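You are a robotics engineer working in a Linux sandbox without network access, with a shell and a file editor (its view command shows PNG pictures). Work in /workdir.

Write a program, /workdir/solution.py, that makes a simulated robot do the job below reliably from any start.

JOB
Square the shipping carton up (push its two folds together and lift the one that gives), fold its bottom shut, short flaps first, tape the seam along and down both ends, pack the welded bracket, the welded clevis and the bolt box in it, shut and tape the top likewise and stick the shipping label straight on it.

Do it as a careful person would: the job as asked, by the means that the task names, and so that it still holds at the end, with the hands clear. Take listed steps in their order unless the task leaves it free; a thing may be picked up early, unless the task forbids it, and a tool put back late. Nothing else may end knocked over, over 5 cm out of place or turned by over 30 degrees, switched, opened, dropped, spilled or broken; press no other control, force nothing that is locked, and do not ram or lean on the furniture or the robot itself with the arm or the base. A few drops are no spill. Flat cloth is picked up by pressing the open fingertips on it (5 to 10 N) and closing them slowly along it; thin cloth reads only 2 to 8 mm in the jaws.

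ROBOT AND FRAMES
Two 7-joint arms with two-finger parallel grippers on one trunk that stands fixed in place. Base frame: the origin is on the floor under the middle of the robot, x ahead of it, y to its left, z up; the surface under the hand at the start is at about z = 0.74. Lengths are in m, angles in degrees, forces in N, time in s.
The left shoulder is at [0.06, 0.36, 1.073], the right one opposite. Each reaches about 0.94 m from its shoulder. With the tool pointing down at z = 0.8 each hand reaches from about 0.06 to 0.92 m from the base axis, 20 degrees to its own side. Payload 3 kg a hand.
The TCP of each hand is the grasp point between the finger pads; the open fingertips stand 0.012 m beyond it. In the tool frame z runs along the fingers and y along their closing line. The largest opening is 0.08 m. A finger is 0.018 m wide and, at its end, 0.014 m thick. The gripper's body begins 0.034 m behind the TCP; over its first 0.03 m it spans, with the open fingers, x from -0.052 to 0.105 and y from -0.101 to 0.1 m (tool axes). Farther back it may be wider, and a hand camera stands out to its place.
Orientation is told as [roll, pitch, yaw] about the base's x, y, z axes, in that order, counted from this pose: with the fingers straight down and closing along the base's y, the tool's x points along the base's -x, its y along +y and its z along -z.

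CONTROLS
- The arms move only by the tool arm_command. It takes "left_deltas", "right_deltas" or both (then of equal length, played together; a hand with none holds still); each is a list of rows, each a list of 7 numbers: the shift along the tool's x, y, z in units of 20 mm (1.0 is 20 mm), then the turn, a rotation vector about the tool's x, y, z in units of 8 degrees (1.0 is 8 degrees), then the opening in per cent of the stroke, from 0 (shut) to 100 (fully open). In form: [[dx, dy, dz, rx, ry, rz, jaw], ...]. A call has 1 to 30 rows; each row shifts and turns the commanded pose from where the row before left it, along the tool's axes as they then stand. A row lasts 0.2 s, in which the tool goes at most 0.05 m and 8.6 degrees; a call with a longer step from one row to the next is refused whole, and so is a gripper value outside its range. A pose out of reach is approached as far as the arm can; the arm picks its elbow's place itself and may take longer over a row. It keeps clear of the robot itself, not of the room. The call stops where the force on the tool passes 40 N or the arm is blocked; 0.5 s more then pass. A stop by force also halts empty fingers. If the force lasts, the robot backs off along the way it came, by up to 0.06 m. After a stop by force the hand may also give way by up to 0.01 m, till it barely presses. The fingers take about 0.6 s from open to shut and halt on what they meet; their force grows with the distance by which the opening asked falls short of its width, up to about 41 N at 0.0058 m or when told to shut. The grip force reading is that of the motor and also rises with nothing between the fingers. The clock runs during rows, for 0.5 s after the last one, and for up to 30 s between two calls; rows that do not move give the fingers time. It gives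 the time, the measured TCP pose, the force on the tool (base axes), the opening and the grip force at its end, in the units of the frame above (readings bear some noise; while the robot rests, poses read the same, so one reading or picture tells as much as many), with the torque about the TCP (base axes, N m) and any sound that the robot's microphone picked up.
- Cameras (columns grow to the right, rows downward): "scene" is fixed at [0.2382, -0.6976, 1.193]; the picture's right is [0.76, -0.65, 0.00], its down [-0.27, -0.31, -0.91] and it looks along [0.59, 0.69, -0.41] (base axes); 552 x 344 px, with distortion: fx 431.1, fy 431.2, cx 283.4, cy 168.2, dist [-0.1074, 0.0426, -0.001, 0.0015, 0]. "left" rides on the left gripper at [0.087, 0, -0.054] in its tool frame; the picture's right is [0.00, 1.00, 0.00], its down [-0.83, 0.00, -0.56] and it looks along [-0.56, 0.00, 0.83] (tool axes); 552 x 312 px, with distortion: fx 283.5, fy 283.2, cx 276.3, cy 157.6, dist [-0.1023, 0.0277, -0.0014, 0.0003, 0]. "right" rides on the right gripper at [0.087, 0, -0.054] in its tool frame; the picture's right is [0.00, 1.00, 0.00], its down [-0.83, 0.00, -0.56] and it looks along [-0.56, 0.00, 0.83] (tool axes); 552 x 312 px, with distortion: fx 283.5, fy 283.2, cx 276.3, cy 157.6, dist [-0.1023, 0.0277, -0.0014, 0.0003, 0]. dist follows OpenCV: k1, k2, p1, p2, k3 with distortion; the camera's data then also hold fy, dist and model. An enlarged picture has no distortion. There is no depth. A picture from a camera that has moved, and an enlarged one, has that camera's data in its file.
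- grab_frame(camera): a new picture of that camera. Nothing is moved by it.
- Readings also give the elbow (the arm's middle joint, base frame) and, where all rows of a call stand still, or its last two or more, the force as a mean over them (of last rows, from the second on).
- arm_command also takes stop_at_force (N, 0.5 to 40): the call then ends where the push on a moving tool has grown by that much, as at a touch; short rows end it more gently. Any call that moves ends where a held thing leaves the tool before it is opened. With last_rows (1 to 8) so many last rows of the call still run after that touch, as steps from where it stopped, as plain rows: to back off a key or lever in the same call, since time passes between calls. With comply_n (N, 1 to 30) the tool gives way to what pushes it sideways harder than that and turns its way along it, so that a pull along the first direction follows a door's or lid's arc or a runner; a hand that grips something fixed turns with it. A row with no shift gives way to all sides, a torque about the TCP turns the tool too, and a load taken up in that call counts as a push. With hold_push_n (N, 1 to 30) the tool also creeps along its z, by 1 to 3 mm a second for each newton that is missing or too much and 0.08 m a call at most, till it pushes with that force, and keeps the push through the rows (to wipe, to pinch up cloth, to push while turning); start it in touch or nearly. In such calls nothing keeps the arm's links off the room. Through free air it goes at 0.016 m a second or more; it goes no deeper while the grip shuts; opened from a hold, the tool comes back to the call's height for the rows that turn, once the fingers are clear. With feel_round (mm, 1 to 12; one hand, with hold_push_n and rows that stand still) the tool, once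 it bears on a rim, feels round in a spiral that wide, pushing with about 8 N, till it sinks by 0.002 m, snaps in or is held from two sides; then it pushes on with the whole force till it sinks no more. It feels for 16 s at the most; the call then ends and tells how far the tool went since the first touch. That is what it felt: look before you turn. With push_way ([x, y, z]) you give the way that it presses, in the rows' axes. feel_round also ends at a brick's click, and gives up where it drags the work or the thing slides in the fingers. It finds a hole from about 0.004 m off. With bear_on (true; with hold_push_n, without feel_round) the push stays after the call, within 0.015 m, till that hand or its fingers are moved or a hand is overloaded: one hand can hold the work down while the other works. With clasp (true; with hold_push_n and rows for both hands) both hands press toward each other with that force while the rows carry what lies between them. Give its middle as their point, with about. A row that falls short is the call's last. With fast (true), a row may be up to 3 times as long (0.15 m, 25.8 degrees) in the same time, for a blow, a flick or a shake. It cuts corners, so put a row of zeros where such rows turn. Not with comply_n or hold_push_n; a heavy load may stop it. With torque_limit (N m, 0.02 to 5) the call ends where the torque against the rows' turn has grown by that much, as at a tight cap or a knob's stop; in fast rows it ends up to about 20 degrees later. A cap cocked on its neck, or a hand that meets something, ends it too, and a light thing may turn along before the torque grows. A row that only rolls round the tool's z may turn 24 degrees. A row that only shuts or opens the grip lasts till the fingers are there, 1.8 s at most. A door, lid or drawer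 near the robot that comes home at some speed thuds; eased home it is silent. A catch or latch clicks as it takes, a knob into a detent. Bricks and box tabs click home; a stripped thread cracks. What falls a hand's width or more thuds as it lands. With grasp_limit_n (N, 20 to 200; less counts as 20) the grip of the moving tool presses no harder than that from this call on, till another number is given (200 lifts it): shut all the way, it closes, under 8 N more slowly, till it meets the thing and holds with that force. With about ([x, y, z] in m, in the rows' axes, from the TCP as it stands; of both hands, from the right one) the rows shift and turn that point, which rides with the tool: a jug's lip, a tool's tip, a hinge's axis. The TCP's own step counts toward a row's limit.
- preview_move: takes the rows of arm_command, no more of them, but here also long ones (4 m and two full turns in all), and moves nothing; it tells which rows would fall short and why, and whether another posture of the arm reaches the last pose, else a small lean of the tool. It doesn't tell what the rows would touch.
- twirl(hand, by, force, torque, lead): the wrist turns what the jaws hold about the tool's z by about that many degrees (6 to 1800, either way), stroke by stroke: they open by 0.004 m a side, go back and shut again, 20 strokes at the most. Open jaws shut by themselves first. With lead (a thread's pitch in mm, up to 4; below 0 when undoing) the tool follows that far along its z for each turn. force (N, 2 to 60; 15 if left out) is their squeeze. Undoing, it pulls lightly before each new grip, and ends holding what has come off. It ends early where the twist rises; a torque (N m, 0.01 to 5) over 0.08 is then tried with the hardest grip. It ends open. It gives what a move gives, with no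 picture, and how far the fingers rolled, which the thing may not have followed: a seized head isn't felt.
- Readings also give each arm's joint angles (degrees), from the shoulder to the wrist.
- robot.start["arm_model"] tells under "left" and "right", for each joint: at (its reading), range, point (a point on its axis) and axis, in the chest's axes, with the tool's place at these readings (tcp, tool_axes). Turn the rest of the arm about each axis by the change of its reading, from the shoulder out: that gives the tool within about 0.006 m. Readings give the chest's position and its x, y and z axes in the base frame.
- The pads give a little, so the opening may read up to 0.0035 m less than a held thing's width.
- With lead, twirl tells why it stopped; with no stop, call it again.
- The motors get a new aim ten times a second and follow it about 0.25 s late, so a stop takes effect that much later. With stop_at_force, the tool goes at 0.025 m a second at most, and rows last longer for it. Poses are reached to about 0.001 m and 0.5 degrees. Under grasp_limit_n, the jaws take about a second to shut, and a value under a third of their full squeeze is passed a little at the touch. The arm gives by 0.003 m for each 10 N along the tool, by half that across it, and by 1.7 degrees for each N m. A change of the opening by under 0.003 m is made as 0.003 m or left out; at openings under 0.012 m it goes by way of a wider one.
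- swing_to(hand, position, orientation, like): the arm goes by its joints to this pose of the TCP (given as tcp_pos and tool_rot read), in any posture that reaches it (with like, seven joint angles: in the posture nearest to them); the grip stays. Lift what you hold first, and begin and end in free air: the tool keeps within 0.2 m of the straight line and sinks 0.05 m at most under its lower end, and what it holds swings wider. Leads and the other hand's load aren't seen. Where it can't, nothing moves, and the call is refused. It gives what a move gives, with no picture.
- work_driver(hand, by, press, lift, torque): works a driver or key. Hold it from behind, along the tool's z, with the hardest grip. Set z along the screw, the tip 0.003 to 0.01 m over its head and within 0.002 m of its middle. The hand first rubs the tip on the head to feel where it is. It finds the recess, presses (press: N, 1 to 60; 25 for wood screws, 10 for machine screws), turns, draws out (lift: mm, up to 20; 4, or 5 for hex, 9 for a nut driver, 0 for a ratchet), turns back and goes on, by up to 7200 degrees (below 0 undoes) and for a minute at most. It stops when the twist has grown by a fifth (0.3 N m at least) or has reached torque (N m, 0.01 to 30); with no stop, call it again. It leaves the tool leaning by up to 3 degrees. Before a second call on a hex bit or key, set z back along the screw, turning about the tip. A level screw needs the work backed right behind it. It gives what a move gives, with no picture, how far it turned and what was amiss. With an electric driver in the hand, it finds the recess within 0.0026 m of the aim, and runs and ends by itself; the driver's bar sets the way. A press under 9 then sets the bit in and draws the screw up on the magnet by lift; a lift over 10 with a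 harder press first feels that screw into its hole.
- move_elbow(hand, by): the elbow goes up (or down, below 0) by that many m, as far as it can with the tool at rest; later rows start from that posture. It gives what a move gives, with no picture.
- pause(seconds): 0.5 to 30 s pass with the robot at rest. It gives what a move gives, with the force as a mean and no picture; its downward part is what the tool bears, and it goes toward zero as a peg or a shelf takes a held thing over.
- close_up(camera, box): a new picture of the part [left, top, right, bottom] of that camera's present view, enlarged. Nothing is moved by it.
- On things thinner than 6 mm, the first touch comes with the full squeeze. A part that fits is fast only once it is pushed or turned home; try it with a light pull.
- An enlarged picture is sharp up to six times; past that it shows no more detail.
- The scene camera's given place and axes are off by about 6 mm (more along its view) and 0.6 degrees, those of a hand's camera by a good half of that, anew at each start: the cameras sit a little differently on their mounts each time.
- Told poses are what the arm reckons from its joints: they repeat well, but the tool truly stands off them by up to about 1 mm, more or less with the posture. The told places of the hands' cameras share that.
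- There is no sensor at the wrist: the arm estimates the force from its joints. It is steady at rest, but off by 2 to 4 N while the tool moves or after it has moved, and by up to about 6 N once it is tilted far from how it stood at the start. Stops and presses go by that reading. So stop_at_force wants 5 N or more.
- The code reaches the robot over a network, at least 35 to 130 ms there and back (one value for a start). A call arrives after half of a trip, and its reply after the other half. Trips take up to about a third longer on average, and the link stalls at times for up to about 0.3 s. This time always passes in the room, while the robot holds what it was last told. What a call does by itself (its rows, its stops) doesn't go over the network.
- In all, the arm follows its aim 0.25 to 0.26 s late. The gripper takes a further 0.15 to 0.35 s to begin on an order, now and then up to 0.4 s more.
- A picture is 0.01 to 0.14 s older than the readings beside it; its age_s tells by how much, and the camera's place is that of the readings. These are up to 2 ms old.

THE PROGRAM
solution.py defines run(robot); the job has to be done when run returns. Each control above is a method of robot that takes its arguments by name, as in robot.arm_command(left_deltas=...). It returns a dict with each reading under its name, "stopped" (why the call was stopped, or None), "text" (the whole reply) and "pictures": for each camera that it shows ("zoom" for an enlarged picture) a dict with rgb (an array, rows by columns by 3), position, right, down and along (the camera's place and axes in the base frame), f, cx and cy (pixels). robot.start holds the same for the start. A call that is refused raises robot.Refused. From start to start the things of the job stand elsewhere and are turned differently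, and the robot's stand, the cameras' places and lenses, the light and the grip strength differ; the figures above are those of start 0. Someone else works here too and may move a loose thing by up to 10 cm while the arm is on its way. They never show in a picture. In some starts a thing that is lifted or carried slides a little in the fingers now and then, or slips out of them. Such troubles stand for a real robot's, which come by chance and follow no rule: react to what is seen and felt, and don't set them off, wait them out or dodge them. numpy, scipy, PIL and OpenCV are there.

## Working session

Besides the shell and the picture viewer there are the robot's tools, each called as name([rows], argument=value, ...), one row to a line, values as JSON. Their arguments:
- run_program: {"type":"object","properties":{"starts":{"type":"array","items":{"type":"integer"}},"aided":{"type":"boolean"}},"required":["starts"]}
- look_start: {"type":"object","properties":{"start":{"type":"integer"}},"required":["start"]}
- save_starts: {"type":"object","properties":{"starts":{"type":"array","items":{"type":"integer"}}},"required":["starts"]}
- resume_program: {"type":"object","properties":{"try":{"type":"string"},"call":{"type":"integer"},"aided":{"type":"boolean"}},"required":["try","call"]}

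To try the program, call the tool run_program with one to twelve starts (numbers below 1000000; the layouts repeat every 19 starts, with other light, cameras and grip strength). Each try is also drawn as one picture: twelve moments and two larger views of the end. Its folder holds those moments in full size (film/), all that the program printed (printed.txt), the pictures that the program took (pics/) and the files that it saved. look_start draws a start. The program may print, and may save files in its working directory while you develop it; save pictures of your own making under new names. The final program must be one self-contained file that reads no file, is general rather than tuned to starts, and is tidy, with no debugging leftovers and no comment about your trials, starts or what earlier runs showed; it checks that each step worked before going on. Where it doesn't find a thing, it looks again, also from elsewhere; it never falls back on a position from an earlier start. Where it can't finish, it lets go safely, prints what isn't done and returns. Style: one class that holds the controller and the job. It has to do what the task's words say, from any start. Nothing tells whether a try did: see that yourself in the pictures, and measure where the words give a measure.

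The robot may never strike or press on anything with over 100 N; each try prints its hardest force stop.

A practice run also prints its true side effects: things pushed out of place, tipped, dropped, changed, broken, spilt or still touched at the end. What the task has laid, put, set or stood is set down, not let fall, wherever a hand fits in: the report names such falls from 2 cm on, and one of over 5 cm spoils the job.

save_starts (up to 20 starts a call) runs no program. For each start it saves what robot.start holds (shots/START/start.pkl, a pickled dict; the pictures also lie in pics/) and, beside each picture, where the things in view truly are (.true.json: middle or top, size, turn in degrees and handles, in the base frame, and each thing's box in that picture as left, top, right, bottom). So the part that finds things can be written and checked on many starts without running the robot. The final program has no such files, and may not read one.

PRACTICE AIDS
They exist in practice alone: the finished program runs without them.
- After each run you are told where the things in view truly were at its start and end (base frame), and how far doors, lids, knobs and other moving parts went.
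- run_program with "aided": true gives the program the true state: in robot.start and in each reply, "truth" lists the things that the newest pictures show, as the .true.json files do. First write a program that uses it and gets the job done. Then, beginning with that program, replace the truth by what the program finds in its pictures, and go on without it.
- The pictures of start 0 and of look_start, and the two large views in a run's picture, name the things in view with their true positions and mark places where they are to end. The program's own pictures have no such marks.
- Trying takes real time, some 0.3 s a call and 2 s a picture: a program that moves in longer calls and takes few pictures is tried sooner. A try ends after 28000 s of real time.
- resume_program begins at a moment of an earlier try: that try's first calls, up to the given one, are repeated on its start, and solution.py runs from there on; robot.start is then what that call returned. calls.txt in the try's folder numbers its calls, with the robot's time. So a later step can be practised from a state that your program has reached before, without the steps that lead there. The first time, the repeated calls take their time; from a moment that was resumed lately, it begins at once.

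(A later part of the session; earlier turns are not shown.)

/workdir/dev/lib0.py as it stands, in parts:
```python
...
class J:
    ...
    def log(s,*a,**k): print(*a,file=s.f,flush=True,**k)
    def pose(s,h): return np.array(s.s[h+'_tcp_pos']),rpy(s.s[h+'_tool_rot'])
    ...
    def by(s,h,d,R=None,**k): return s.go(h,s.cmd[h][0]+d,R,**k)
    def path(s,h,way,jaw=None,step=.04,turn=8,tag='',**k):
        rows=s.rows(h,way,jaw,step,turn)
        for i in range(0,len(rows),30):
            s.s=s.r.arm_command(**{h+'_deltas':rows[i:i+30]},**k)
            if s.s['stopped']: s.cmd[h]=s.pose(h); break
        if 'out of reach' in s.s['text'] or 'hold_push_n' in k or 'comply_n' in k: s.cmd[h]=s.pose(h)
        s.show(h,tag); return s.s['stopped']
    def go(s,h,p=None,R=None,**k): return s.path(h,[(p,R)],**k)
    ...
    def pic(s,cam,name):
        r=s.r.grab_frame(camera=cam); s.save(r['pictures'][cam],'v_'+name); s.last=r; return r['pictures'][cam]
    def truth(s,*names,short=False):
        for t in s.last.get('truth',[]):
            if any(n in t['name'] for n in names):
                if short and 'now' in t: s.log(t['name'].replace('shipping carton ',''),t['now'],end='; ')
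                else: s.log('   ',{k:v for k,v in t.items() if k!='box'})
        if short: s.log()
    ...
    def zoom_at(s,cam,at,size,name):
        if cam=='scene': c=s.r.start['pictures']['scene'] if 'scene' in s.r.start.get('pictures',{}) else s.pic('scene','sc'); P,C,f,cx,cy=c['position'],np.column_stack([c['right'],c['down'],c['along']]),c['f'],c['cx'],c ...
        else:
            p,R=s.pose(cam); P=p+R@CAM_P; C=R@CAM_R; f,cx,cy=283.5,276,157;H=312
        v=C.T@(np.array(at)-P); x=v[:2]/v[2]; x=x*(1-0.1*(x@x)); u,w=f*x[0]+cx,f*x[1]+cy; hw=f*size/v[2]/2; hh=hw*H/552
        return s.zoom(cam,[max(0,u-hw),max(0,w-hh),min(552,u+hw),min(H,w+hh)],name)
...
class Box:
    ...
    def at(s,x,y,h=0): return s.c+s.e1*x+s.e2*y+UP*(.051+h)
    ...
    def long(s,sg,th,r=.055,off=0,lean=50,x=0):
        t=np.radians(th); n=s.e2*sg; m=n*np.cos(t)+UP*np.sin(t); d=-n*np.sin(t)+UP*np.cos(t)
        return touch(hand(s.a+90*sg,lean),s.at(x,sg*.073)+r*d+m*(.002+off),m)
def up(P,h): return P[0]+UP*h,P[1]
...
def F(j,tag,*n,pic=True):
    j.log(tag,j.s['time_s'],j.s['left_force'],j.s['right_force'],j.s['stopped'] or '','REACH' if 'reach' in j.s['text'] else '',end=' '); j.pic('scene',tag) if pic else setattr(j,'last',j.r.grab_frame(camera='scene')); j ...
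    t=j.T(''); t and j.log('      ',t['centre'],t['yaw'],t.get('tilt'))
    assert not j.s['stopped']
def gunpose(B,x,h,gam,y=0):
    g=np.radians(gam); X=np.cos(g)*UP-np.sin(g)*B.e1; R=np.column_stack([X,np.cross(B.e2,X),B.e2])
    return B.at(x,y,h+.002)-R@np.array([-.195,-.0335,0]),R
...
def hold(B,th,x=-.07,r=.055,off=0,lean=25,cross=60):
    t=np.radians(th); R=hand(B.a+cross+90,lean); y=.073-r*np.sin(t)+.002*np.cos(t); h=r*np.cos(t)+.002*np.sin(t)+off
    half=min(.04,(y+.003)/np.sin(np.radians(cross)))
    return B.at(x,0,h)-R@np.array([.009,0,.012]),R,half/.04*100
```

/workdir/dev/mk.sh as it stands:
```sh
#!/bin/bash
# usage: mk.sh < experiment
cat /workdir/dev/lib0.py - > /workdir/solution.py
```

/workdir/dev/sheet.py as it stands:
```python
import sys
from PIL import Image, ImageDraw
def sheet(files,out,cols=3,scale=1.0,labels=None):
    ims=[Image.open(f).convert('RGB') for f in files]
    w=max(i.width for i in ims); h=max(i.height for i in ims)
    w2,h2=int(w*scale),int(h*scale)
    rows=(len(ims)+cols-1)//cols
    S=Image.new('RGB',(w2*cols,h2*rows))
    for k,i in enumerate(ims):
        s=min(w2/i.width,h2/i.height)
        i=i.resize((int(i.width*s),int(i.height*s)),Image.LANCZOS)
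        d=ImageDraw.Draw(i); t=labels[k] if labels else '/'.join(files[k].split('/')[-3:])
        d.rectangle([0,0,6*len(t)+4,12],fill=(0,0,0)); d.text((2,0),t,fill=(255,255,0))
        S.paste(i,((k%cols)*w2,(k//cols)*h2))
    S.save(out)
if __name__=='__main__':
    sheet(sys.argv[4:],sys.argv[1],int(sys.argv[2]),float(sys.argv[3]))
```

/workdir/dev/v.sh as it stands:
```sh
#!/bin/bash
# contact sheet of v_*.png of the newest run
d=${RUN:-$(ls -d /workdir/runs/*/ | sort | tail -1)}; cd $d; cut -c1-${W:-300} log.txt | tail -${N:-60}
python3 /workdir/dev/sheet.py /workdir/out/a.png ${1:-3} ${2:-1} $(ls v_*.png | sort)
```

View /workdir/out/a.png

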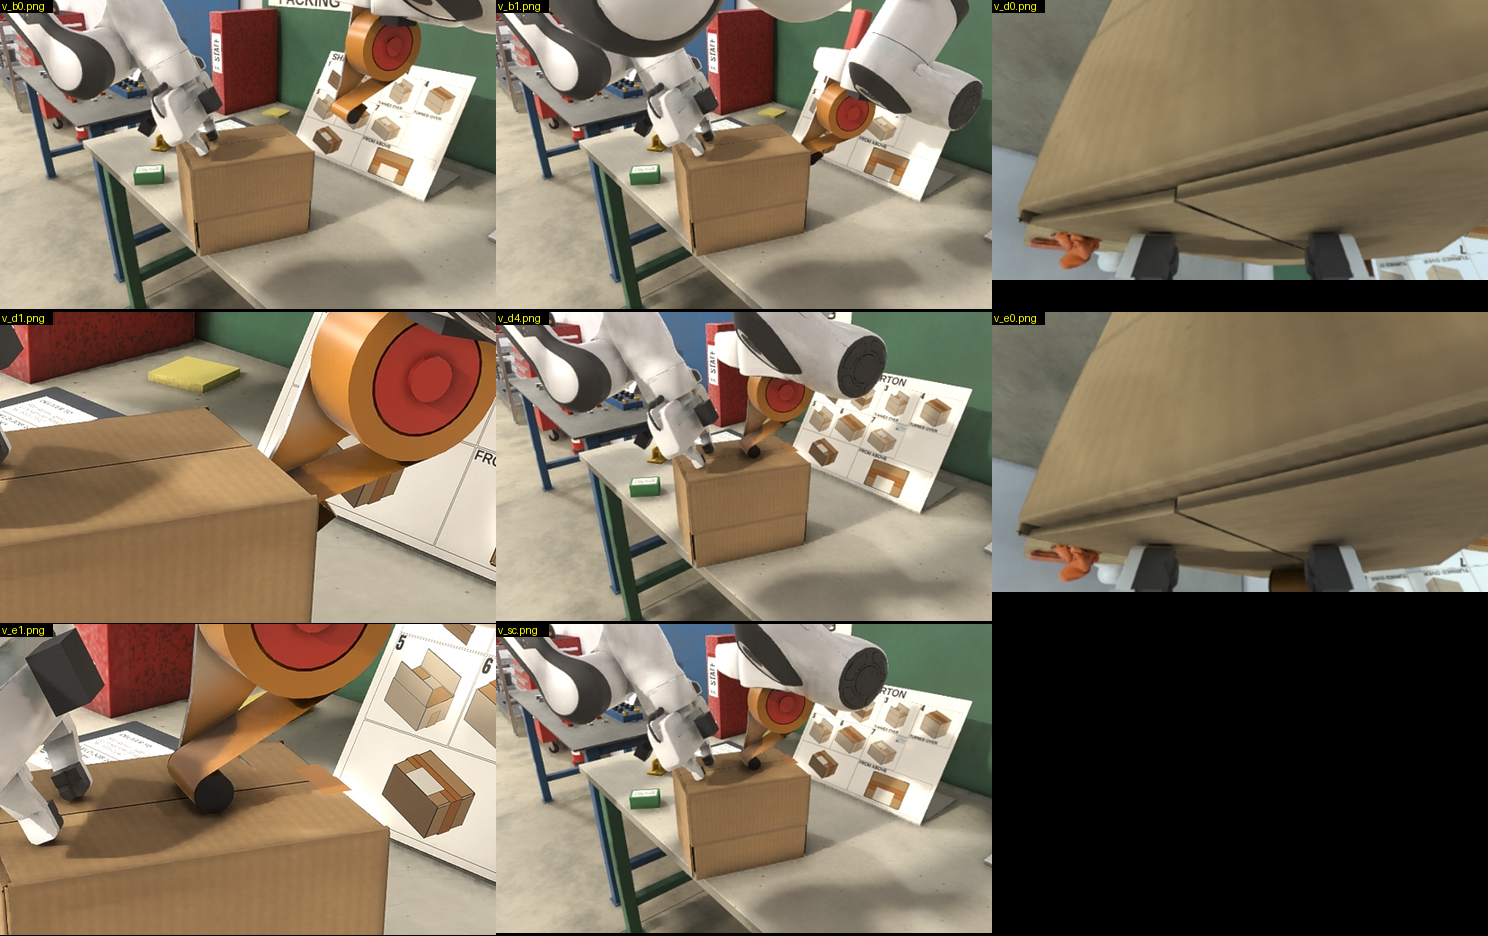

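```bash
cd /workdir; tail -32 runs/030_start0/calls.txt | tr '\n' ';'
dev/mk.sh <<'E'
def run(robot):
    j=J(robot); show=j.show; j.show=lambda *a:None
    B=Box([.645,-.177],-20,.866)
    def step(x,h,g,tag='',**k):
        j.go('right',*gunpose(B,x,h,g),step=.005,**k); f=np.array(j.s['right_force']); p,R=j.pose('right'); r=p+R@[-.195,-.0335,0]-B.at(0,0,.002)
        j.log('cmd %.1f %.1f %d'%(x*1e3,h*1e3,g),'at %.1f %.1f'%(r@B.e1*1e3,r[2]*1e3),'F %.1f %.1f'%(f@B.e1,f[2]),'L',j.s['left_force'],[l for l in j.s['text'].split('\n') if 'heard' in l or 'stop' in l])
    for x in(.128,.122,.118,.116): step(x,-.05,-15)
    for h in(-.04,-.03,-.02,-.012,-.006): step(.116,h,-15)
    j.zoom_at('scene',B.at(.11,0,-.0),.16,'a0')
    for t in np.radians(np.arange(0,91,15)):
        step(.11+.006*np.cos(t),-.004+.006*np.sin(t)+.002*np.sin(t),-15)
        if round(np.degrees(t))in(30,60,90): j.zoom_at('scene',B.at(.11,0,-.0),.16,'b%02d'%round(np.degrees(t)))
    for x in(.10,.09,.07,.04): step(x,.004,-15); j.zoom_at('scene',B.at(.09,0,-.0),.2,'c%03d'%(200-x*1000))
    j.pic('scene','d'); j.log([t['name'] for t in j.last['truth']]); j.truth('tape')
E
```

```text
114 146.6 s arm_command;115 149.5 s arm_command;116 150.7 s arm_command;117 152.1 s arm_command;118 152.2 s grab_frame;119 154.5 s arm_command;120 154.6 s grab_frame;121 157.5 s arm_command;122 157.5 s grab_frame;123 158.7 s arm_command;124 158.8 s grab_frame;125 160.5 s arm_command;126 162.2 s arm_command;127 162.2 s grab_frame;128 163.8 s arm_command;129 163.9 s grab_frame;130 164.7 s arm_command;131 164.7 s grab_frame;132 165.5 s arm_command;133 165.5 s grab_frame;134 165.6 s grab_frame;135 165.9 s grab_frame;136 166.1 s close_up;137 168.5 s arm_command;138 168.5 s grab_frame;139 171.1 s arm_command;140 171.1 s grab_frame;141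 173.9 s arm_command;142 173.9 s grab_frame;143 174.2 s grab_frame;144 174.4 s grab_frame;145 174.6 s close_up;
```

resume_program(try="runs/030_start0", call=127, aided=true)

```text
start 0: the program ran to its end; ended at 183 s after 29 calls; force stops 0; side effects: dp carton back bottom is still touched; dp carton front bottom is still touched; dp gun is still touched; picture: runs/031_start0/film.png
truly, at the start (base frame, m): shipping carton middle [0.73, -0.075, 0.742], turned -90.0 degrees; welded bracket middle [0.712, 0.127, 0.759], turned -101.0 degrees; shipping carton inside top [0.685, -0.075, 0.818], turned -90.0 degrees; welded clevis middle [0.706, 0.284, 0.759], turned 32.0 degrees; bolt box middle [0.587, 0.106, 0.756], turned 147.0 degrees; shipping label middle [0.82, 0.14, 0.815], turned -90.0 degrees; shipping carton back bottom flap middle [0.641, -0.225, 0.751], turned to 0.0 degrees (shut 90.0, open 0.0); shipping carton right bottom flap middle [0.645, -0.26, 0.744], turned to -0.0 degrees (shut 90.0, open 0.0); shipping carton back wall middle [0.73, -0.225, 0.751], turned to 178.0 degrees (shut 90.0, open 0.0); shipping carton right wall middle [0.73, -0.26, 0.744], turned to 2.0 degrees (shut 90.0, open 0.0); shipping carton front bottom flap middle [0.641, -0.075, 0.742], turned to 0.0 degrees (shut 90.0, open 0.0); shipping carton left bottom flap middle [0.645, -0.04, 0.748], turned to 0.0 degrees (shut 90.0, open 0.0); shipping carton back top flap middle [0.819, -0.225, 0.751], turned to 0.0 degrees (shut 90.0, open 0.0); shipping carton right top flap middle [0.815, -0.26, 0.744], turned to -0.0 degrees (shut 90.0, open 0.0); label feeder middle [0.846, 0.14, 0.777], turned -90.0 degrees; shipping carton left wall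 middle [0.73, -0.04, 0.748], turned to 2.0 degrees (shut 90.0, open 0.0)
truly, at the end (base frame, m): shipping carton middle [0.618, -0.246, 0.866], turned -20.0 degrees; shipping carton inside top [0.645, -0.174, 0.911], turned -20.0 degrees; welded clevis middle [0.706, 0.284, 0.759], turned 32.0 degrees; bolt box middle [0.58, 0.118, 0.756], turned 147.0 degrees; shipping label middle [0.82, 0.14, 0.815], turned -90.0 degrees; shipping carton left bottom flap middle [0.576, -0.148, 0.913], turned to 89.8 degrees (shut 90.0, open 0.0); shipping carton front bottom flap middle [0.631, -0.21, 0.917], turned to 90.1 degrees (shut 90.0, open 0.0); red tape gun middle [0.786, -0.228, 1.07], turned -18.0 degrees; shipping carton back bottom flap middle [0.658, -0.138, 0.917], turned to 90.0 degrees (shut 90.0, open 0.0); shipping carton left wall middle [0.54, -0.135, 0.866], turned to 90.0 degrees (shut 90.0, open 0.0); shipping carton back wall middle [0.672, -0.102, 0.866], turned to 90.0 degrees (shut 90.0, open 0.0); shipping carton right bottom flap middle [0.714, -0.2, 0.913], turned to 89.8 degrees (shut 90.0, open 0.0); shipping carton left top flap middle [0.54, -0.135, 0.781], turned to 0.0 degrees (shut 90.0, open 0.0); shipping carton front top flap middle [0.618, -0.245, 0.778], turned to 1.1 degrees (shut 90.0, open 0.0); shipping carton right wall middle [0.75, -0.213, 0.866], turned to 90.0 degrees (shut 90.0, open 0.0); shipping carton right top flap middle [0.749, -0.213, 0.781], turned to 0.0 degrees (shut 90.0, open 0.0)
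truly, parts that move: shipping carton back bottom flap turns from 90 (shut) to 0 (open) degrees: 0 at the start, 0 to 90 on the way, 90 at the end; shipping carton right bottom flap turns from 90 (shut) to 0 (open) degrees: -0 at the start, -0 to 89.8 on the way, 89.8 at the end; shipping carton back wall turns from 90 (shut) to 0 (open) degrees: 178 at the start, 89.7 to 178 on the way, 90 at the end; shipping carton right wall turns from 90 (shut) to 0 (open) degrees: 2 at the start, 2 to 90.4 on the way, 90 at the end; shipping carton front bottom flap turns from 90 (shut) to 0 (open) degrees: 0 at the start, 0 to 90.1 on the way, 90.1 at the end; shipping carton left bottom flap turns from 90 (shut) to 0 (open) degrees: 0 at the start, 0 to 89.8 on the way, 89.8 at the end; shipping carton back top flap turns from 90 (shut) to 0 (open) degrees: 0 at the start, 0 to 0 on the way, 0 at the end; shipping carton right top flap turns from 90 (shut) to 0 (open) degrees: -0 at the start, -0 to -0 on the way, 0 at the end
```

```bash
cd /workdir; rm runs/031_start0/v_sc.png; dev/v.sh 3 0.8
```

```text
cmd 128.0 -50.0 -15 at 127.3 -49.5 F -1.0 -2.1 L [-1.6, 1.1, 10.9] []
cmd 122.0 -50.0 -15 at 124.3 -51.0 F 1.8 -1.8 L [-1.5, 0.8, 10.5] []
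cmd 118.0 -50.0 -15 at 123.9 -51.1 F 4.3 -1.9 L [-3.8, 2.6, 10.9] ['heard: rip']
cmd 116.0 -50.0 -15 at 123.4 -51.0 F 5.4 -1.0 L [-3.5, 2.2, 10.3] []
cmd 116.0 -40.0 -15 at 123.2 -42.4 F 4.5 -3.1 L [-4.0, 2.5, 10.8] []
cmd 116.0 -30.0 -15 at 123.0 -31.8 F 5.0 -3.5 L [-4.1, 2.6, 10.5] ['heard: rip']
cmd 116.0 -20.0 -15 at 122.8 -22.3 F 5.8 -2.8 L [-4.3, 2.6, 10.6] []
cmd 116.0 -12.0 -15 at 122.7 -13.7 F 6.1 -2.5 L [-4.6, 2.7, 10.6] ['heard: rip']
cmd 116.0 -6.0 -15 at 122.8 -8.2 F 4.4 -2.9 L [-4.6, 2.6, 10.4] []
cmd 116.0 -4.0 -15 at 122.5 -5.8 F 5.2 -2.0 L [-4.5, 2.6, 10.2] []
cmd 115.8 -1.9 -15 at 122.4 -3.6 F 4.6 -2.2 L [-4.4, 2.6, 10.3] []
cmd 115.2 -0.0 -15 at 121.5 -0.5 F 4.9 -0.2 L [-3.6, 2.1, 9.9] []
cmd 114.2 1.7 -15 at 120.2 1.5 F 4.3 1.4 L [-4.3, 2.6, 10.5] ['heard: rip']
cmd 113.0 2.9 -15 at 115.3 5.5 F 3.8 1.7 L [-3.2, 1.7, 9.6] []
cmd 111.6 3.7 -15 at 115.2 5.5 F 4.3 1.8 L [-3.7, 2.3, 9.8] []
cmd 110.0 4.0 -15 at 115.1 5.4 F 5.2 2.1 L [-3.1, 1.6, 9.4] []
cmd 100.0 4.0 -15 at 111.1 6.6 F 9.3 6.4 L [-5.3, 2.8, 10.2] []
cmd 90.0 4.0 -15 at 102.0 9.3 F 11.5 12.9 L [-5.2, 1.8, 9.8] []
cmd 70.0 4.0 -15 at 85.2 12.0 F 13.6 20.4 L [-4.9, 2.2, 9.7] []
cmd 40.0 4.0 -15 at 57.6 12.6 F 11.7 21.9 L [-4.5, 1.9, 9.5] []
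['shipping carton', 'shipping carton inside', 'welded clevis', 'bolt box', 'shipping label', 'shipping carton left bottom flap', 'shipping carton front bottom flap', 'red tape gun', 'shipping carton back bottom flap', 'shipping carton left wall', 'shipping carton back wall', 'shipping carton right b
    {'name': 'red tape gun', 'centre': [0.786, -0.228, 1.07], 'size': [0.307, 0.125, 0.058], 'yaw': -18.0, 'tilt': 90, 'foot_top_z': [0.911, 1.23], 'handles': [[0.76, -0.219, 1.161]]}rm: cannot remove 'runs/031_start0/v_sc.png': No such file or directory
```

View /workdir/out/a.png

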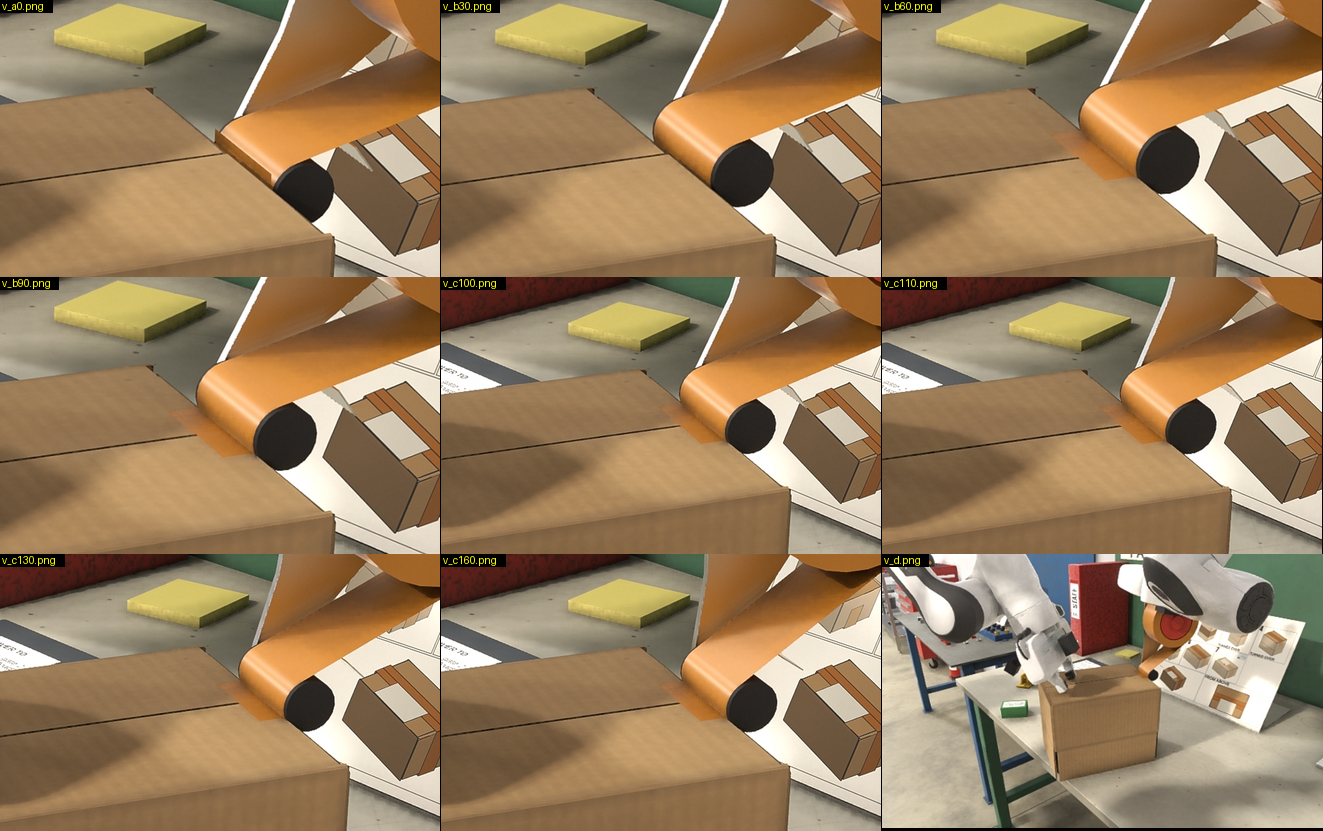

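```bash
cd /workdir
cat >> dev/lib0.py <<'E'
def gunpush(B,x,h,gam,ang,F=8,pt=(-.195,-.0335)):
    n=np.array([np.cos(np.radians(ang)),np.sin(np.radians(ang))]); g=np.radians(gam); X=np.array([-np.sin(g),np.cos(g)]); Y=np.array([np.cos(g),np.sin(g)])
    r=pt[0]*X+pt[1]*Y; rp=np.array([-r[1],r[0]]); d=(.00042*n+.022*rp*(rp@n))*F
    q=np.array([x,h])-d-r+(-.195*X-.0335*Y)
    return gunpose(B,q[0],q[1],gam)
E
dev/mk.sh <<'E'
def run(robot):
    j=J(robot); show=j.show; j.show=lambda *a:None
    B=Box([.645,-.177],-20,.866); B.c[2]-=.0015
    def go(W,tag='',**k):
        j.path('right',W,step=.008,**k); f=np.array(j.s['right_force']); p,R=j.pose('right'); r=p+R@[-.195,-.0335,0]-B.at(0,0,.002)
        j.log(tag,j.s['time_s'],'at %.1f %.1f'%(r@B.e1*1e3,r[2]*1e3),'F %.1f %.1f'%(f@B.e1,f[2]),'L',j.s['left_force'],[l for l in j.s['text'].split('\n') if 'heard' in l or 'stop' in l or 'reach' in l],np.round(j.s['right_joint angles']))
        assert not j.s['stopped']
    G=lambda *a,**k:gunpush(B,*a,**k)
    go([G(.135,-.07,-25,0,0)],'near'); go([G(.1225,-.07,-25,0)],'touch')
    for h in(-.055,-.04,-.02,-.002): go([G(.1225,h,-25,0)],'wall')
    go([G(.1105+.0125*np.cos(np.radians(t)),.0125*np.sin(np.radians(t)),-25+t*.1,t,F=6) for t in range(10,91,10)],'edge')
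    for x,g in((.09,-10),(.05,-5),(.0,0)): go([G(x,.012,g,90)],'top')
    F(j,'a0'); j.by('left',[0,0,.03],step=.01); F(j,'a1'); j.zoom_at('scene',B.at(0,0,0),.3,'a2')
    j.jaw['left']=100; P=B.long(1,90,r=.024,lean=45); j.path('left',[(j.cmd['left'][0]+B.e2*.06,None),up(P,.03)]); j.go('left',*up(P,.004),step=.01); j.go('left',*up(P,-.005),step=.003); F(j,'b0')
    for x,g in((-.05,15),(-.1105,35)): go([G(x,.012,g,90)],'top')
    go([G(-.1105+.0125*np.cos(np.radians(t)),.0125*np.sin(np.radians(t)),35+(t-90)*.25,t,F=6) for t in range(100,181,10)],'edge')
    for h in(-.02,-.04,-.06): go([G(-.1225,h,58,180)],'wall')
    F(j,'c0'); j.zoom_at('scene',B.at(-.11,0,-.02),.22,'c1')
    go([G(-.1225,-.06,48,180,6)],'tilt')
    for g in(41,33,25):
        go([G(-.1105,-.035,g,180,6,pt=(-.1845,-.0085))],'cut%d'%g)
    j.zoom_at('scene',B.at(-.11,0,-.02),.22,'d0')
    go([G(-.16,-.05,30,180,0)],'away'); j.zoom_at('scene',B.at(-.11,0,-.02),.22,'d1'); F(j,'d2')
E
```

```text
(no output)
```

resume_program(try="runs/030_start0", call=127, aided=true)

```text
start 0: the program crashed; ended at 199 s after 23 calls; force stops 1, the hardest at 42 N; side effects: dp carton back bottom is still touched; dp gun is still touched; picture: runs/032_start0/film.png
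truly, at the start (base frame, m): shipping carton middle [0.73, -0.075, 0.742], turned -90.0 degrees; welded bracket middle [0.712, 0.127, 0.759], turned -101.0 degrees; shipping carton inside top [0.685, -0.075, 0.818], turned -90.0 degrees; welded clevis middle [0.706, 0.284, 0.759], turned 32.0 degrees; bolt box middle [0.587, 0.106, 0.756], turned 147.0 degrees; shipping label middle [0.82, 0.14, 0.815], turned -90.0 degrees; shipping carton back bottom flap middle [0.641, -0.225, 0.751], turned to 0.0 degrees (shut 90.0, open 0.0); shipping carton right bottom flap middle [0.645, -0.26, 0.744], turned to -0.0 degrees (shut 90.0, open 0.0); shipping carton back wall middle [0.73, -0.225, 0.751], turned to 178.0 degrees (shut 90.0, open 0.0); shipping carton right wall middle [0.73, -0.26, 0.744], turned to 2.0 degrees (shut 90.0, open 0.0); shipping carton front bottom flap middle [0.641, -0.075, 0.742], turned to 0.0 degrees (shut 90.0, open 0.0); shipping carton left bottom flap middle [0.645, -0.04, 0.748], turned to 0.0 degrees (shut 90.0, open 0.0); shipping carton back top flap middle [0.819, -0.225, 0.751], turned to 0.0 degrees (shut 90.0, open 0.0); shipping carton right top flap middle [0.815, -0.26, 0.744], turned to -0.0 degrees (shut 90.0, open 0.0); label feeder middle [0.846, 0.14, 0.777], turned -90.0 degrees; shipping carton left wall middle [0.73, -0.04, 0.748], turned to 2.0 degrees (shut 90.0, open 0.0)
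truly, at the end (base frame, m): shipping carton middle [0.635, -0.248, 0.866], turned -18.0 degrees; welded bracket middle [0.712, 0.127, 0.759], turned -101.0 degrees; shipping carton inside top [0.658, -0.174, 0.911], turned -18.0 degrees; welded clevis middle [0.706, 0.284, 0.759], turned 32.0 degrees; bolt box middle [0.58, 0.118, 0.756], turned 147.0 degrees; shipping label middle [0.82, 0.14, 0.815], turned -90.0 degrees; shipping carton back bottom flap middle [0.67, -0.137, 0.917], turned to 90.3 degrees (shut 90.0, open 0.0); shipping carton back wall middle [0.681, -0.101, 0.866], turned to 89.8 degrees (shut 90.0, open 0.0); red tape gun middle [0.441, -0.099, 1.026], turned -20.0 degrees; shipping carton left bottom flap middle [0.588, -0.152, 0.913], turned to 90.0 degrees (shut 90.0, open 0.0); shipping carton front bottom flap middle [0.647, -0.211, 0.917], turned to 90.3 degrees (shut 90.0, open 0.0); shipping carton right bottom flap middle [0.728, -0.197, 0.913], turned to 90.0 degrees (shut 90.0, open 0.0); shipping carton left wall middle [0.552, -0.14, 0.866], turned to 90.2 degrees (shut 90.0, open 0.0); shipping carton right wall middle [0.765, -0.208, 0.866], turned to 90.2 degrees (shut 90.0, open 0.0); shipping carton left top flap middle [0.552, -0.14, 0.782], turned to 0.0 degrees (shut 90.0, open 0.0); shipping carton right top flap middle [0.765, -0.209, 0.782], turned to 0.0 degrees (shut 90.0, open 0.0)
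truly, parts that move: shipping carton back bottom flap turns from 90 (shut) to 0 (open) degrees: 0 at the start, 0 to 90.3 on the way, 90.3 at the end; shipping carton right bottom flap turns from 90 (shut) to 0 (open) degrees: -0 at the start, -0 to 90 on the way, 90 at the end; shipping carton back wall turns from 90 (shut) to 0 (open) degrees: 178 at the start, 89.6 to 178 on the way, 89.8 at the end; shipping carton right wall turns from 90 (shut) to 0 (open) degrees: 2 at the start, 2 to 90.3 on the way, 90.2 at the end; shipping carton front bottom flap turns from 90 (shut) to 0 (open) degrees: 0 at the start, 0 to 90.3 on the way, 90.3 at the end; shipping carton left bottom flap turns from 90 (shut) to 0 (open) degrees: 0 at the start, 0 to 90 on the way, 90 at the end; shipping carton back top flap turns from 90 (shut) to 0 (open) degrees: 0 at the start, 0 to 0 on the way, 0 at the end; shipping carton right top flap turns from 90 (shut) to 0 (open) degrees: -0 at the start, -0 to -0 on the way, 0 at the end
Traceback (most recent call last):
  File "solution.py", line 172, in run
    for h in(-.02,-.04,-.06): go([G(-.1225,h,58,180)],'wall')
                              ~~^^^^^^^^^^^^^^^^^^^^^^^^^^^^^
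  File "solution.py", line 162, in go
    assert not j.s['stopped']
           ^^^^^^^^^^^^^^^^^^
AssertionError
```

```bash
cd /workdir; dev/v.sh 3 0.8
```

```text
near 164.4 at 135.6 -70.4 F -0.8 -1.3 L [-1.4, 1.3, 10.7] [] [-16.  57.  17.  65.  85.  71.  83.]
touch 165.6 at 122.3 -69.1 F 6.5 -2.6 L [-4.7, 2.1, 10.2] [] [-17.  53.  18.  72.  86.  70.  78.]
wall 166.5 at 121.2 -54.1 F 6.0 -2.2 L [-5.7, 3.2, 10.9] [] [-17.  51.  18.  73.  86.  70.  80.]
wall 167.5 at 121.4 -40.0 F 6.0 -1.8 L [-5.5, 2.9, 10.7] ['heard: rip'] [-17.  50.  18.  73.  86.  70.  81.]
wall 168.7 at 121.1 -19.5 F 5.5 -2.6 L [-5.3, 2.5, 10.5] [] [-17.  48.  18.  73.  86.  70.  82.]
wall 169.8 at 121.0 -2.3 F 6.3 -2.3 L [-5.5, 3.1, 10.8] ['heard: rip'] [-17.  47.  18.  73.  86.  70.  84.]
edge 172.2 at 113.7 9.6 F 1.2 -0.8 L [-4.4, 2.4, 10.4] ['heard: rip'] [-19.  39.  20.  82.  88.  69.  75.]
top 173.9 at 88.8 12.5 F -0.1 5.7 L [-3.5, 1.2, 9.2] ['heard: rip'] [-21.  32.  21.  93.  91.  69.  66.]
top 176.3 at 48.9 12.5 F 0.6 5.1 L [-4.2, 2.0, 9.8] ['heard: rip'] [-22.  22.  23. 106.  95.  70.  57.]
top 178.7 at -0.6 12.3 F 0.5 6.1 L [-4.1, 1.7, 9.8] ['heard: rip'] [-23.  12.  25. 120. 101.  71.  48.]
a0 178.7 [-4.1, 1.7, 9.8] [-0.2, -1.9, 6.1]   left bottom flap 90.0; front bottom flap 90.3; back bottom flap 90.3; 
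       [0.618, -0.246, 0.866] -21.0 90
a1 180.1 [-2.5, 0.4, 1.2] [-0.5, -2.0, 6.5]   left bottom flap 90.0; front bottom flap 90.3; back bottom flap 90.3; 
       [0.619, -0.246, 0.866] -21.0 90
b0 185.5 [-8.7, 4.1, 20.5] [-1.2, -2.1, 5.0]   back bottom flap 90.3; front bottom flap 90.3; right bottom flap 90.0; left bottom flap 90.0; 
       [0.619, -0.246, 0.866] -21.0 90
top 188.9 at -51.5 12.1 F 1.5 5.7 L [-7.6, 2.9, 20.0] ['heard: rip, rip'] [-22.  -5.  26. 138. 109.  74.  29.]
top 192.8 at -116.0 9.3 F -2.7 2.6 L [-7.8, 3.4, 20.6] ['heard: rip, rip'] [-16. -25.  30. 159. 121.  77.   8.]
edge 197.0 at -118.3 6.1 F -4.3 4.1 L [-7.7, 3.6, 20.3] [] [-13. -29.  37. 169. 132.  79. -21.]
wall 198.2 at -117.4 -0.3 F -25.4 26.6 L [6.9, -1.4, 15.8] [] [-14. -25.  38. 169. 133.  80. -27.]
wall 199.1 at -117.7 -5.7 F -0.7 -2.1 L [-3.4, 0.7, 2.7] ['stops so far: 1, the hardest at 42 N', 'stopped in row 2 (right hand): the force on the tool passed its limit at 42 N (the readings are from after the stop); the commanded pose is now the measured one'] [-14. -25.  38. 169. 132.  80. -28.]
```

View /workdir/out/a.png

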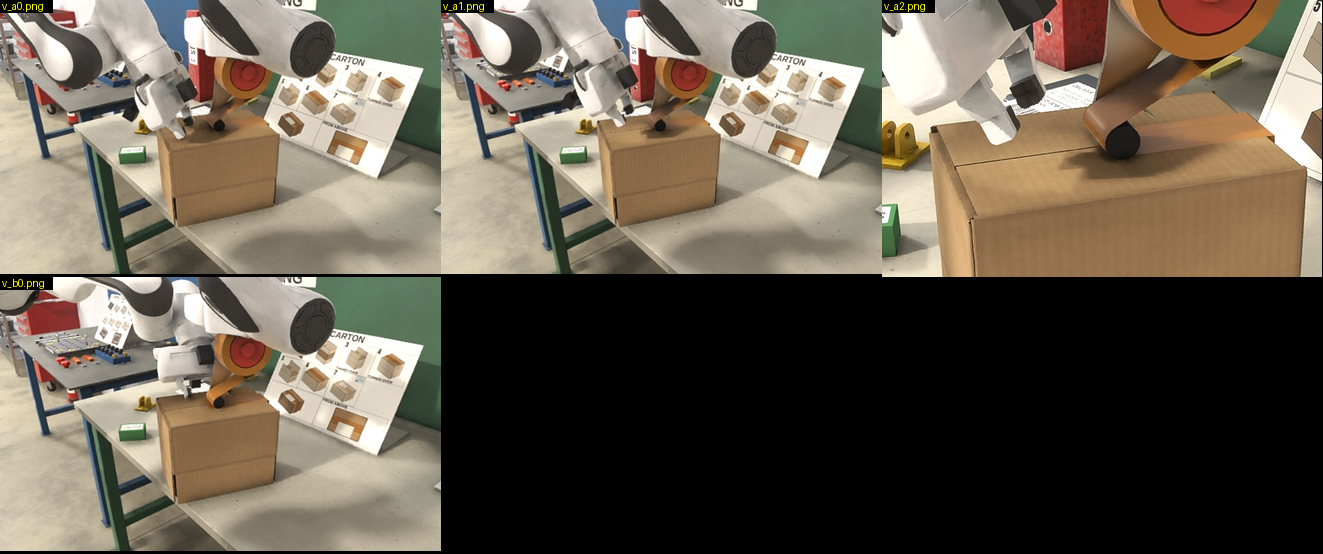

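```bash
cd /workdir; grep -n "185.[0-9] s" runs/032_start0/calls.txt
dev/mk.sh <<'E'
def run(robot):
    j=J(robot); show=j.show; j.show=lambda *a:None
    B=Box([.645,-.177],-20,.866); B.c[2]-=.0015
    def go(W,tag='',**k):
        j.path('right',W,step=.008,**k); f=np.array(j.s['right_force']); p,R=j.pose('right'); r=p+R@[-.195,-.0335,0]-B.at(0,0,.002)
        j.log(tag,j.s['time_s'],'at %.1f %.1f'%(r@B.e1*1e3,r[2]*1e3),'F %.1f %.1f'%(f@B.e1,f[2]),'L',j.s['left_force'],[l for l in j.s['text'].split('\n') if 'heard' in l or 'stop' in l or 'reach' in l],np.round(j.s['right_joint angles']))
        assert not j.s['stopped']
    G=lambda *a,**k:gunpush(B,*a,**k)
    for x,g in((-.05,10),(-.107,20)): go([G(x,.012,g,90)],'top')
    go([G(-.115,.013,25,90,0),G(-.127,.008,35,90,0),G(-.129,-.006,48,90,0)],'edge')
    for h in(-.006,-.02,-.04,-.06,-.07): go([G(-.1235,h,48,180)],'wall')
    F(j,'c0'); j.zoom_at('scene',B.at(-.11,0,-.02),.22,'c1')
    for g in(41,33,25,15):
        go([G(-.1115,-.045,g,180,6,pt=(-.1845,-.0085))],'cut%d'%g); j.zoom_at('scene',B.at(-.11,0,-.04),.16,'d%02d'%(60-g))
    go([G(-.16,-.06,25,180,0)],'away'); j.zoom_at('scene',B.at(-.11,0,-.02),.22,'e1')
    go([G(-.17,.0,15,180,0)],'away'); j.zoom_at('scene',B.at(-.11,0,-.02),.22,'e2'); F(j,'e3')
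E
```

```text
144:144 185.5 s arm_command
145:145 185.6 s grab_frame
```

resume_program(try="runs/032_start0", call=145, aided=true)

```text
start 0: the program crashed; ended at 197 s after 5 calls; force stops 1, the hardest at 42 N; side effects: dp carton back bottom is still touched; dp gun is still touched; picture: runs/033_start0/film.png
truly, at the start (base frame, m): shipping carton middle [0.73, -0.075, 0.742], turned -90.0 degrees; welded bracket middle [0.712, 0.127, 0.759], turned -101.0 degrees; shipping carton inside top [0.685, -0.075, 0.818], turned -90.0 degrees; welded clevis middle [0.706, 0.284, 0.759], turned 32.0 degrees; bolt box middle [0.587, 0.106, 0.756], turned 147.0 degrees; shipping label middle [0.82, 0.14, 0.815], turned -90.0 degrees; shipping carton back bottom flap middle [0.641, -0.225, 0.751], turned to 0.0 degrees (shut 90.0, open 0.0); shipping carton right bottom flap middle [0.645, -0.26, 0.744], turned to -0.0 degrees (shut 90.0, open 0.0); shipping carton back wall middle [0.73, -0.225, 0.751], turned to 178.0 degrees (shut 90.0, open 0.0); shipping carton right wall middle [0.73, -0.26, 0.744], turned to 2.0 degrees (shut 90.0, open 0.0); shipping carton front bottom flap middle [0.641, -0.075, 0.742], turned to 0.0 degrees (shut 90.0, open 0.0); shipping carton left bottom flap middle [0.645, -0.04, 0.748], turned to 0.0 degrees (shut 90.0, open 0.0); shipping carton back top flap middle [0.819, -0.225, 0.751], turned to 0.0 degrees (shut 90.0, open 0.0); shipping carton right top flap middle [0.815, -0.26, 0.744], turned to -0.0 degrees (shut 90.0, open 0.0); label feeder middle [0.846, 0.14, 0.777], turned -90.0 degrees; shipping carton left wall middle [0.73, -0.04, 0.748], turned to 2.0 degrees (shut 90.0, open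 0.0)
truly, at the end (base frame, m): shipping carton middle [0.63, -0.247, 0.866], turned -19.0 degrees; shipping carton inside top [0.655, -0.174, 0.911], turned -19.0 degrees; welded clevis middle [0.706, 0.284, 0.759], turned 32.0 degrees; bolt box middle [0.58, 0.118, 0.756], turned 147.0 degrees; shipping label middle [0.82, 0.14, 0.815], turned -90.0 degrees; shipping carton back bottom flap middle [0.668, -0.137, 0.917], turned to 90.3 degrees (shut 90.0, open 0.0); red tape gun middle [0.465, -0.11, 1.041], turned -20.0 degrees; shipping carton left bottom flap middle [0.586, -0.149, 0.913], turned to 90.0 degrees (shut 90.0, open 0.0); shipping carton front bottom flap middle [0.642, -0.211, 0.917], turned to 90.3 degrees (shut 90.0, open 0.0); shipping carton left wall middle [0.55, -0.137, 0.866], turned to 90.2 degrees (shut 90.0, open 0.0); shipping carton right wall middle [0.761, -0.211, 0.866], turned to 90.2 degrees (shut 90.0, open 0.0); shipping carton left top flap middle [0.55, -0.137, 0.781], turned to 0.0 degrees (shut 90.0, open 0.0); shipping carton right top flap middle [0.76, -0.211, 0.782], turned to 0.0 degrees (shut 90.0, open 0.0); shipping carton front top flap middle [0.63, -0.247, 0.778], turned to -0.4 degrees (shut 90.0, open 0.0); label feeder middle [0.846, 0.14, 0.777], turned -90.0 degrees; leaflet middle [1.099, -0.17, 0.873], turned -90.0 degrees
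truly, parts that move: shipping carton back bottom flap turns from 90 (shut) to 0 (open) degrees: 0 at the start, 0 to 90.3 on the way, 90.3 at the end; shipping carton right bottom flap turns from 90 (shut) to 0 (open) degrees: -0 at the start, -0 to -0 on the way, -0 at the end; shipping carton back wall turns from 90 (shut) to 0 (open) degrees: 178 at the start, 89.6 to 178 on the way, 89.8 at the end; shipping carton right wall turns from 90 (shut) to 0 (open) degrees: 2 at the start, 2 to 90.3 on the way, 90.2 at the end; shipping carton front bottom flap turns from 90 (shut) to 0 (open) degrees: 0 at the start, 0 to 90.3 on the way, 90.3 at the end; shipping carton left bottom flap turns from 90 (shut) to 0 (open) degrees: 0 at the start, 0 to 90 on the way, 90 at the end; shipping carton back top flap turns from 90 (shut) to 0 (open) degrees: 0 at the start, 0 to 0 on the way, 0 at the end; shipping carton right top flap turns from 90 (shut) to 0 (open) degrees: -0 at the start, -0 to -0 on the way, 0 at the end
Traceback (most recent call last):
  File "solution.py", line 166, in run
    for h in(-.006,-.02,-.04,-.06,-.07): go([G(-.1235,h,48,180)],'wall')
                                         ~~^^^^^^^^^^^^^^^^^^^^^^^^^^^^^
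  File "solution.py", line 162, in go
    assert not j.s['stopped']
           ^^^^^^^^^^^^^^^^^^
AssertionError
```

```bash
cd /workdir; dev/v.sh 3 0.8
```

```text
top 188.3 at -46.6 12.1 F 0.8 16.0 L [-8.0, 3.6, 20.6] ['heard: rip'] [-22.  -2.  26. 134. 107.  74.  34.]
top 191.3 at -101.6 11.7 F 0.9 13.7 L [-7.6, 2.9, 19.7] ['heard: rip, rip'] [-18. -16.  26. 150. 115.  76.  22.]
edge 195.2 at -126.7 -7.3 F -2.1 2.3 L [-7.8, 3.5, 20.6] ['heard: rip'] [-13. -27.  34. 167. 129.  78. -11.]
wall 196.1 at -121.8 -5.8 F -16.6 11.8 L [0.9, 0.7, 18.9] [] [-14. -26.  33. 165. 127.  78.  -9.]
wall 197.3 at -117.6 -7.7 F -2.8 2.3 L [-3.6, 0.8, 3.4] ['stops so far: 1, the hardest at 42 N', 'stopped in row 2 (right hand): the force on the tool passed its limit at 42 N (the readings are from after the stop); the commanded pose is now the measured one'] [-14. -25.  34. 165. 127.  79. -13.]ls: cannot access 'v_*.png': No such file or directory
Traceback (most recent call last):
  File "/workdir/dev/sheet.py", line 17, in <module>
    sheet(sys.argv[4:],sys.argv[1],int(sys.argv[2]),float(sys.argv[3]))
    ~~~~~^^^^^^^^^^^^^^^^^^^^^^^^^^^^^^^^^^^^^^^^^^^^^^^^^^^^^^^^^^^^^^
  File "/workdir/dev/sheet.py", line 5, in sheet
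    w=max(i.width for i in ims); h=max(i.height for i in ims)
ValueError: max() iterable argument is empty
```

View /workdir/out/a.png

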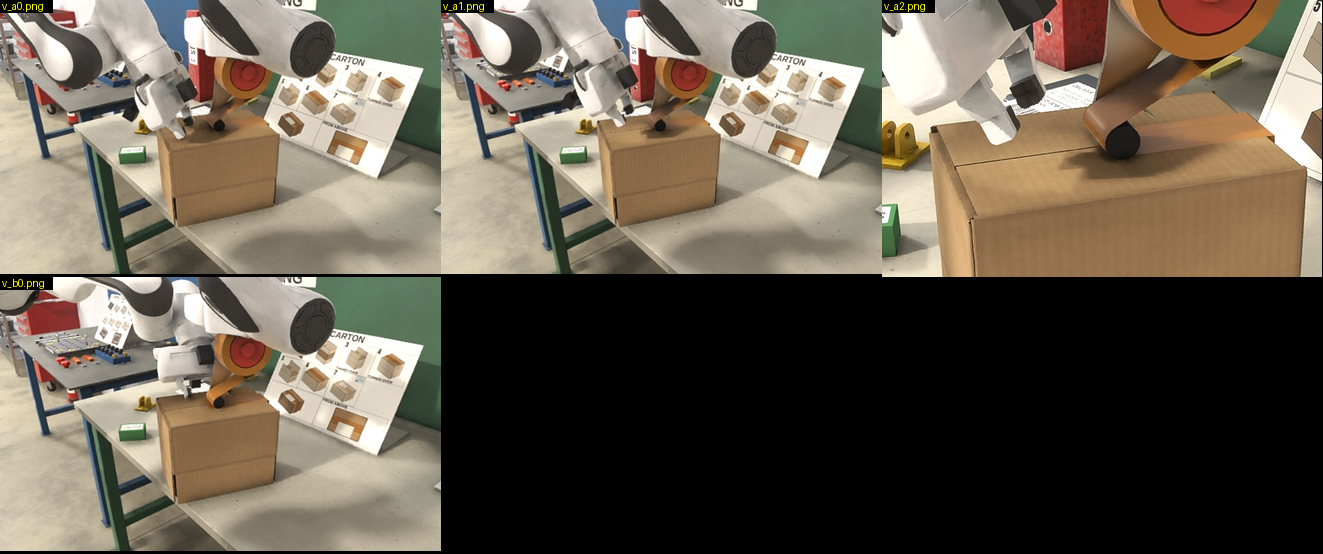

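```bash
cd /workdir; dev/mk.sh <<'E'
def run(robot):
    j=J(robot); show=j.show; j.show=lambda *a:None
    B=Box([.645,-.177],-20,.866); B.c[2]-=.0015
    def go(W,tag='',**k):
        j.path('right',W,step=.008,**k); f=np.array(j.s['right_force']); p,R=j.pose('right'); r=p+R@[-.195,-.0335,0]-B.at(0,0,.002)
        j.log(tag,j.s['time_s'],'at %.1f %.1f'%(r@B.e1*1e3,r[2]*1e3),'F %.1f %.1f'%(f@B.e1,f[2]),'T %.2f'%(np.array(j.s['right_ft_torque'])@B.e2),'L',j.s['left_force'],[l for l in j.s['text'].split('\n') if 'heard' in l or 'stop' in l or 'reach' in l],np.round(j.s['right_joint angles']))
    G=lambda *a,**k:gunpush(B,*a,**k)
    j.cmd['right']=G(0,.012,0,90)
    for x,g in((-.05,10),(-.107,20)): go([G(x,.012,g,90)],'top')
    go([G(-.115,.013,25,90,0),G(-.127,.008,35,90,0)],'edge'); j.zoom_at('scene',B.at(-.11,0,0),.16,'a0')
    go([G(-.132,-.006,48,90,0)],'edge'); j.zoom_at('scene',B.at(-.11,0,0),.16,'a1')
    go([G(-.132,-.02,48,90,0)],'edge'); j.zoom_at('scene',B.at(-.11,0,0),.16,'a2')
    for x in(-.128,-.124,-.121,-.118): go([G(x,-.02,48,90,0)],'in')
    j.zoom_at('scene',B.at(-.11,0,-.01),.16,'a3')
    for h in(-.024,-.03,-.04,-.05,-.06):
        go([G(-.118,h,48,90,0)],'down')
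        if j.s['stopped'] or j.s['right_force'][2]>12: break
    j.zoom_at('scene',B.at(-.11,0,-.02),.16,'a4'); j.pic('scene','a5')
E
```

```text
(no output)
```

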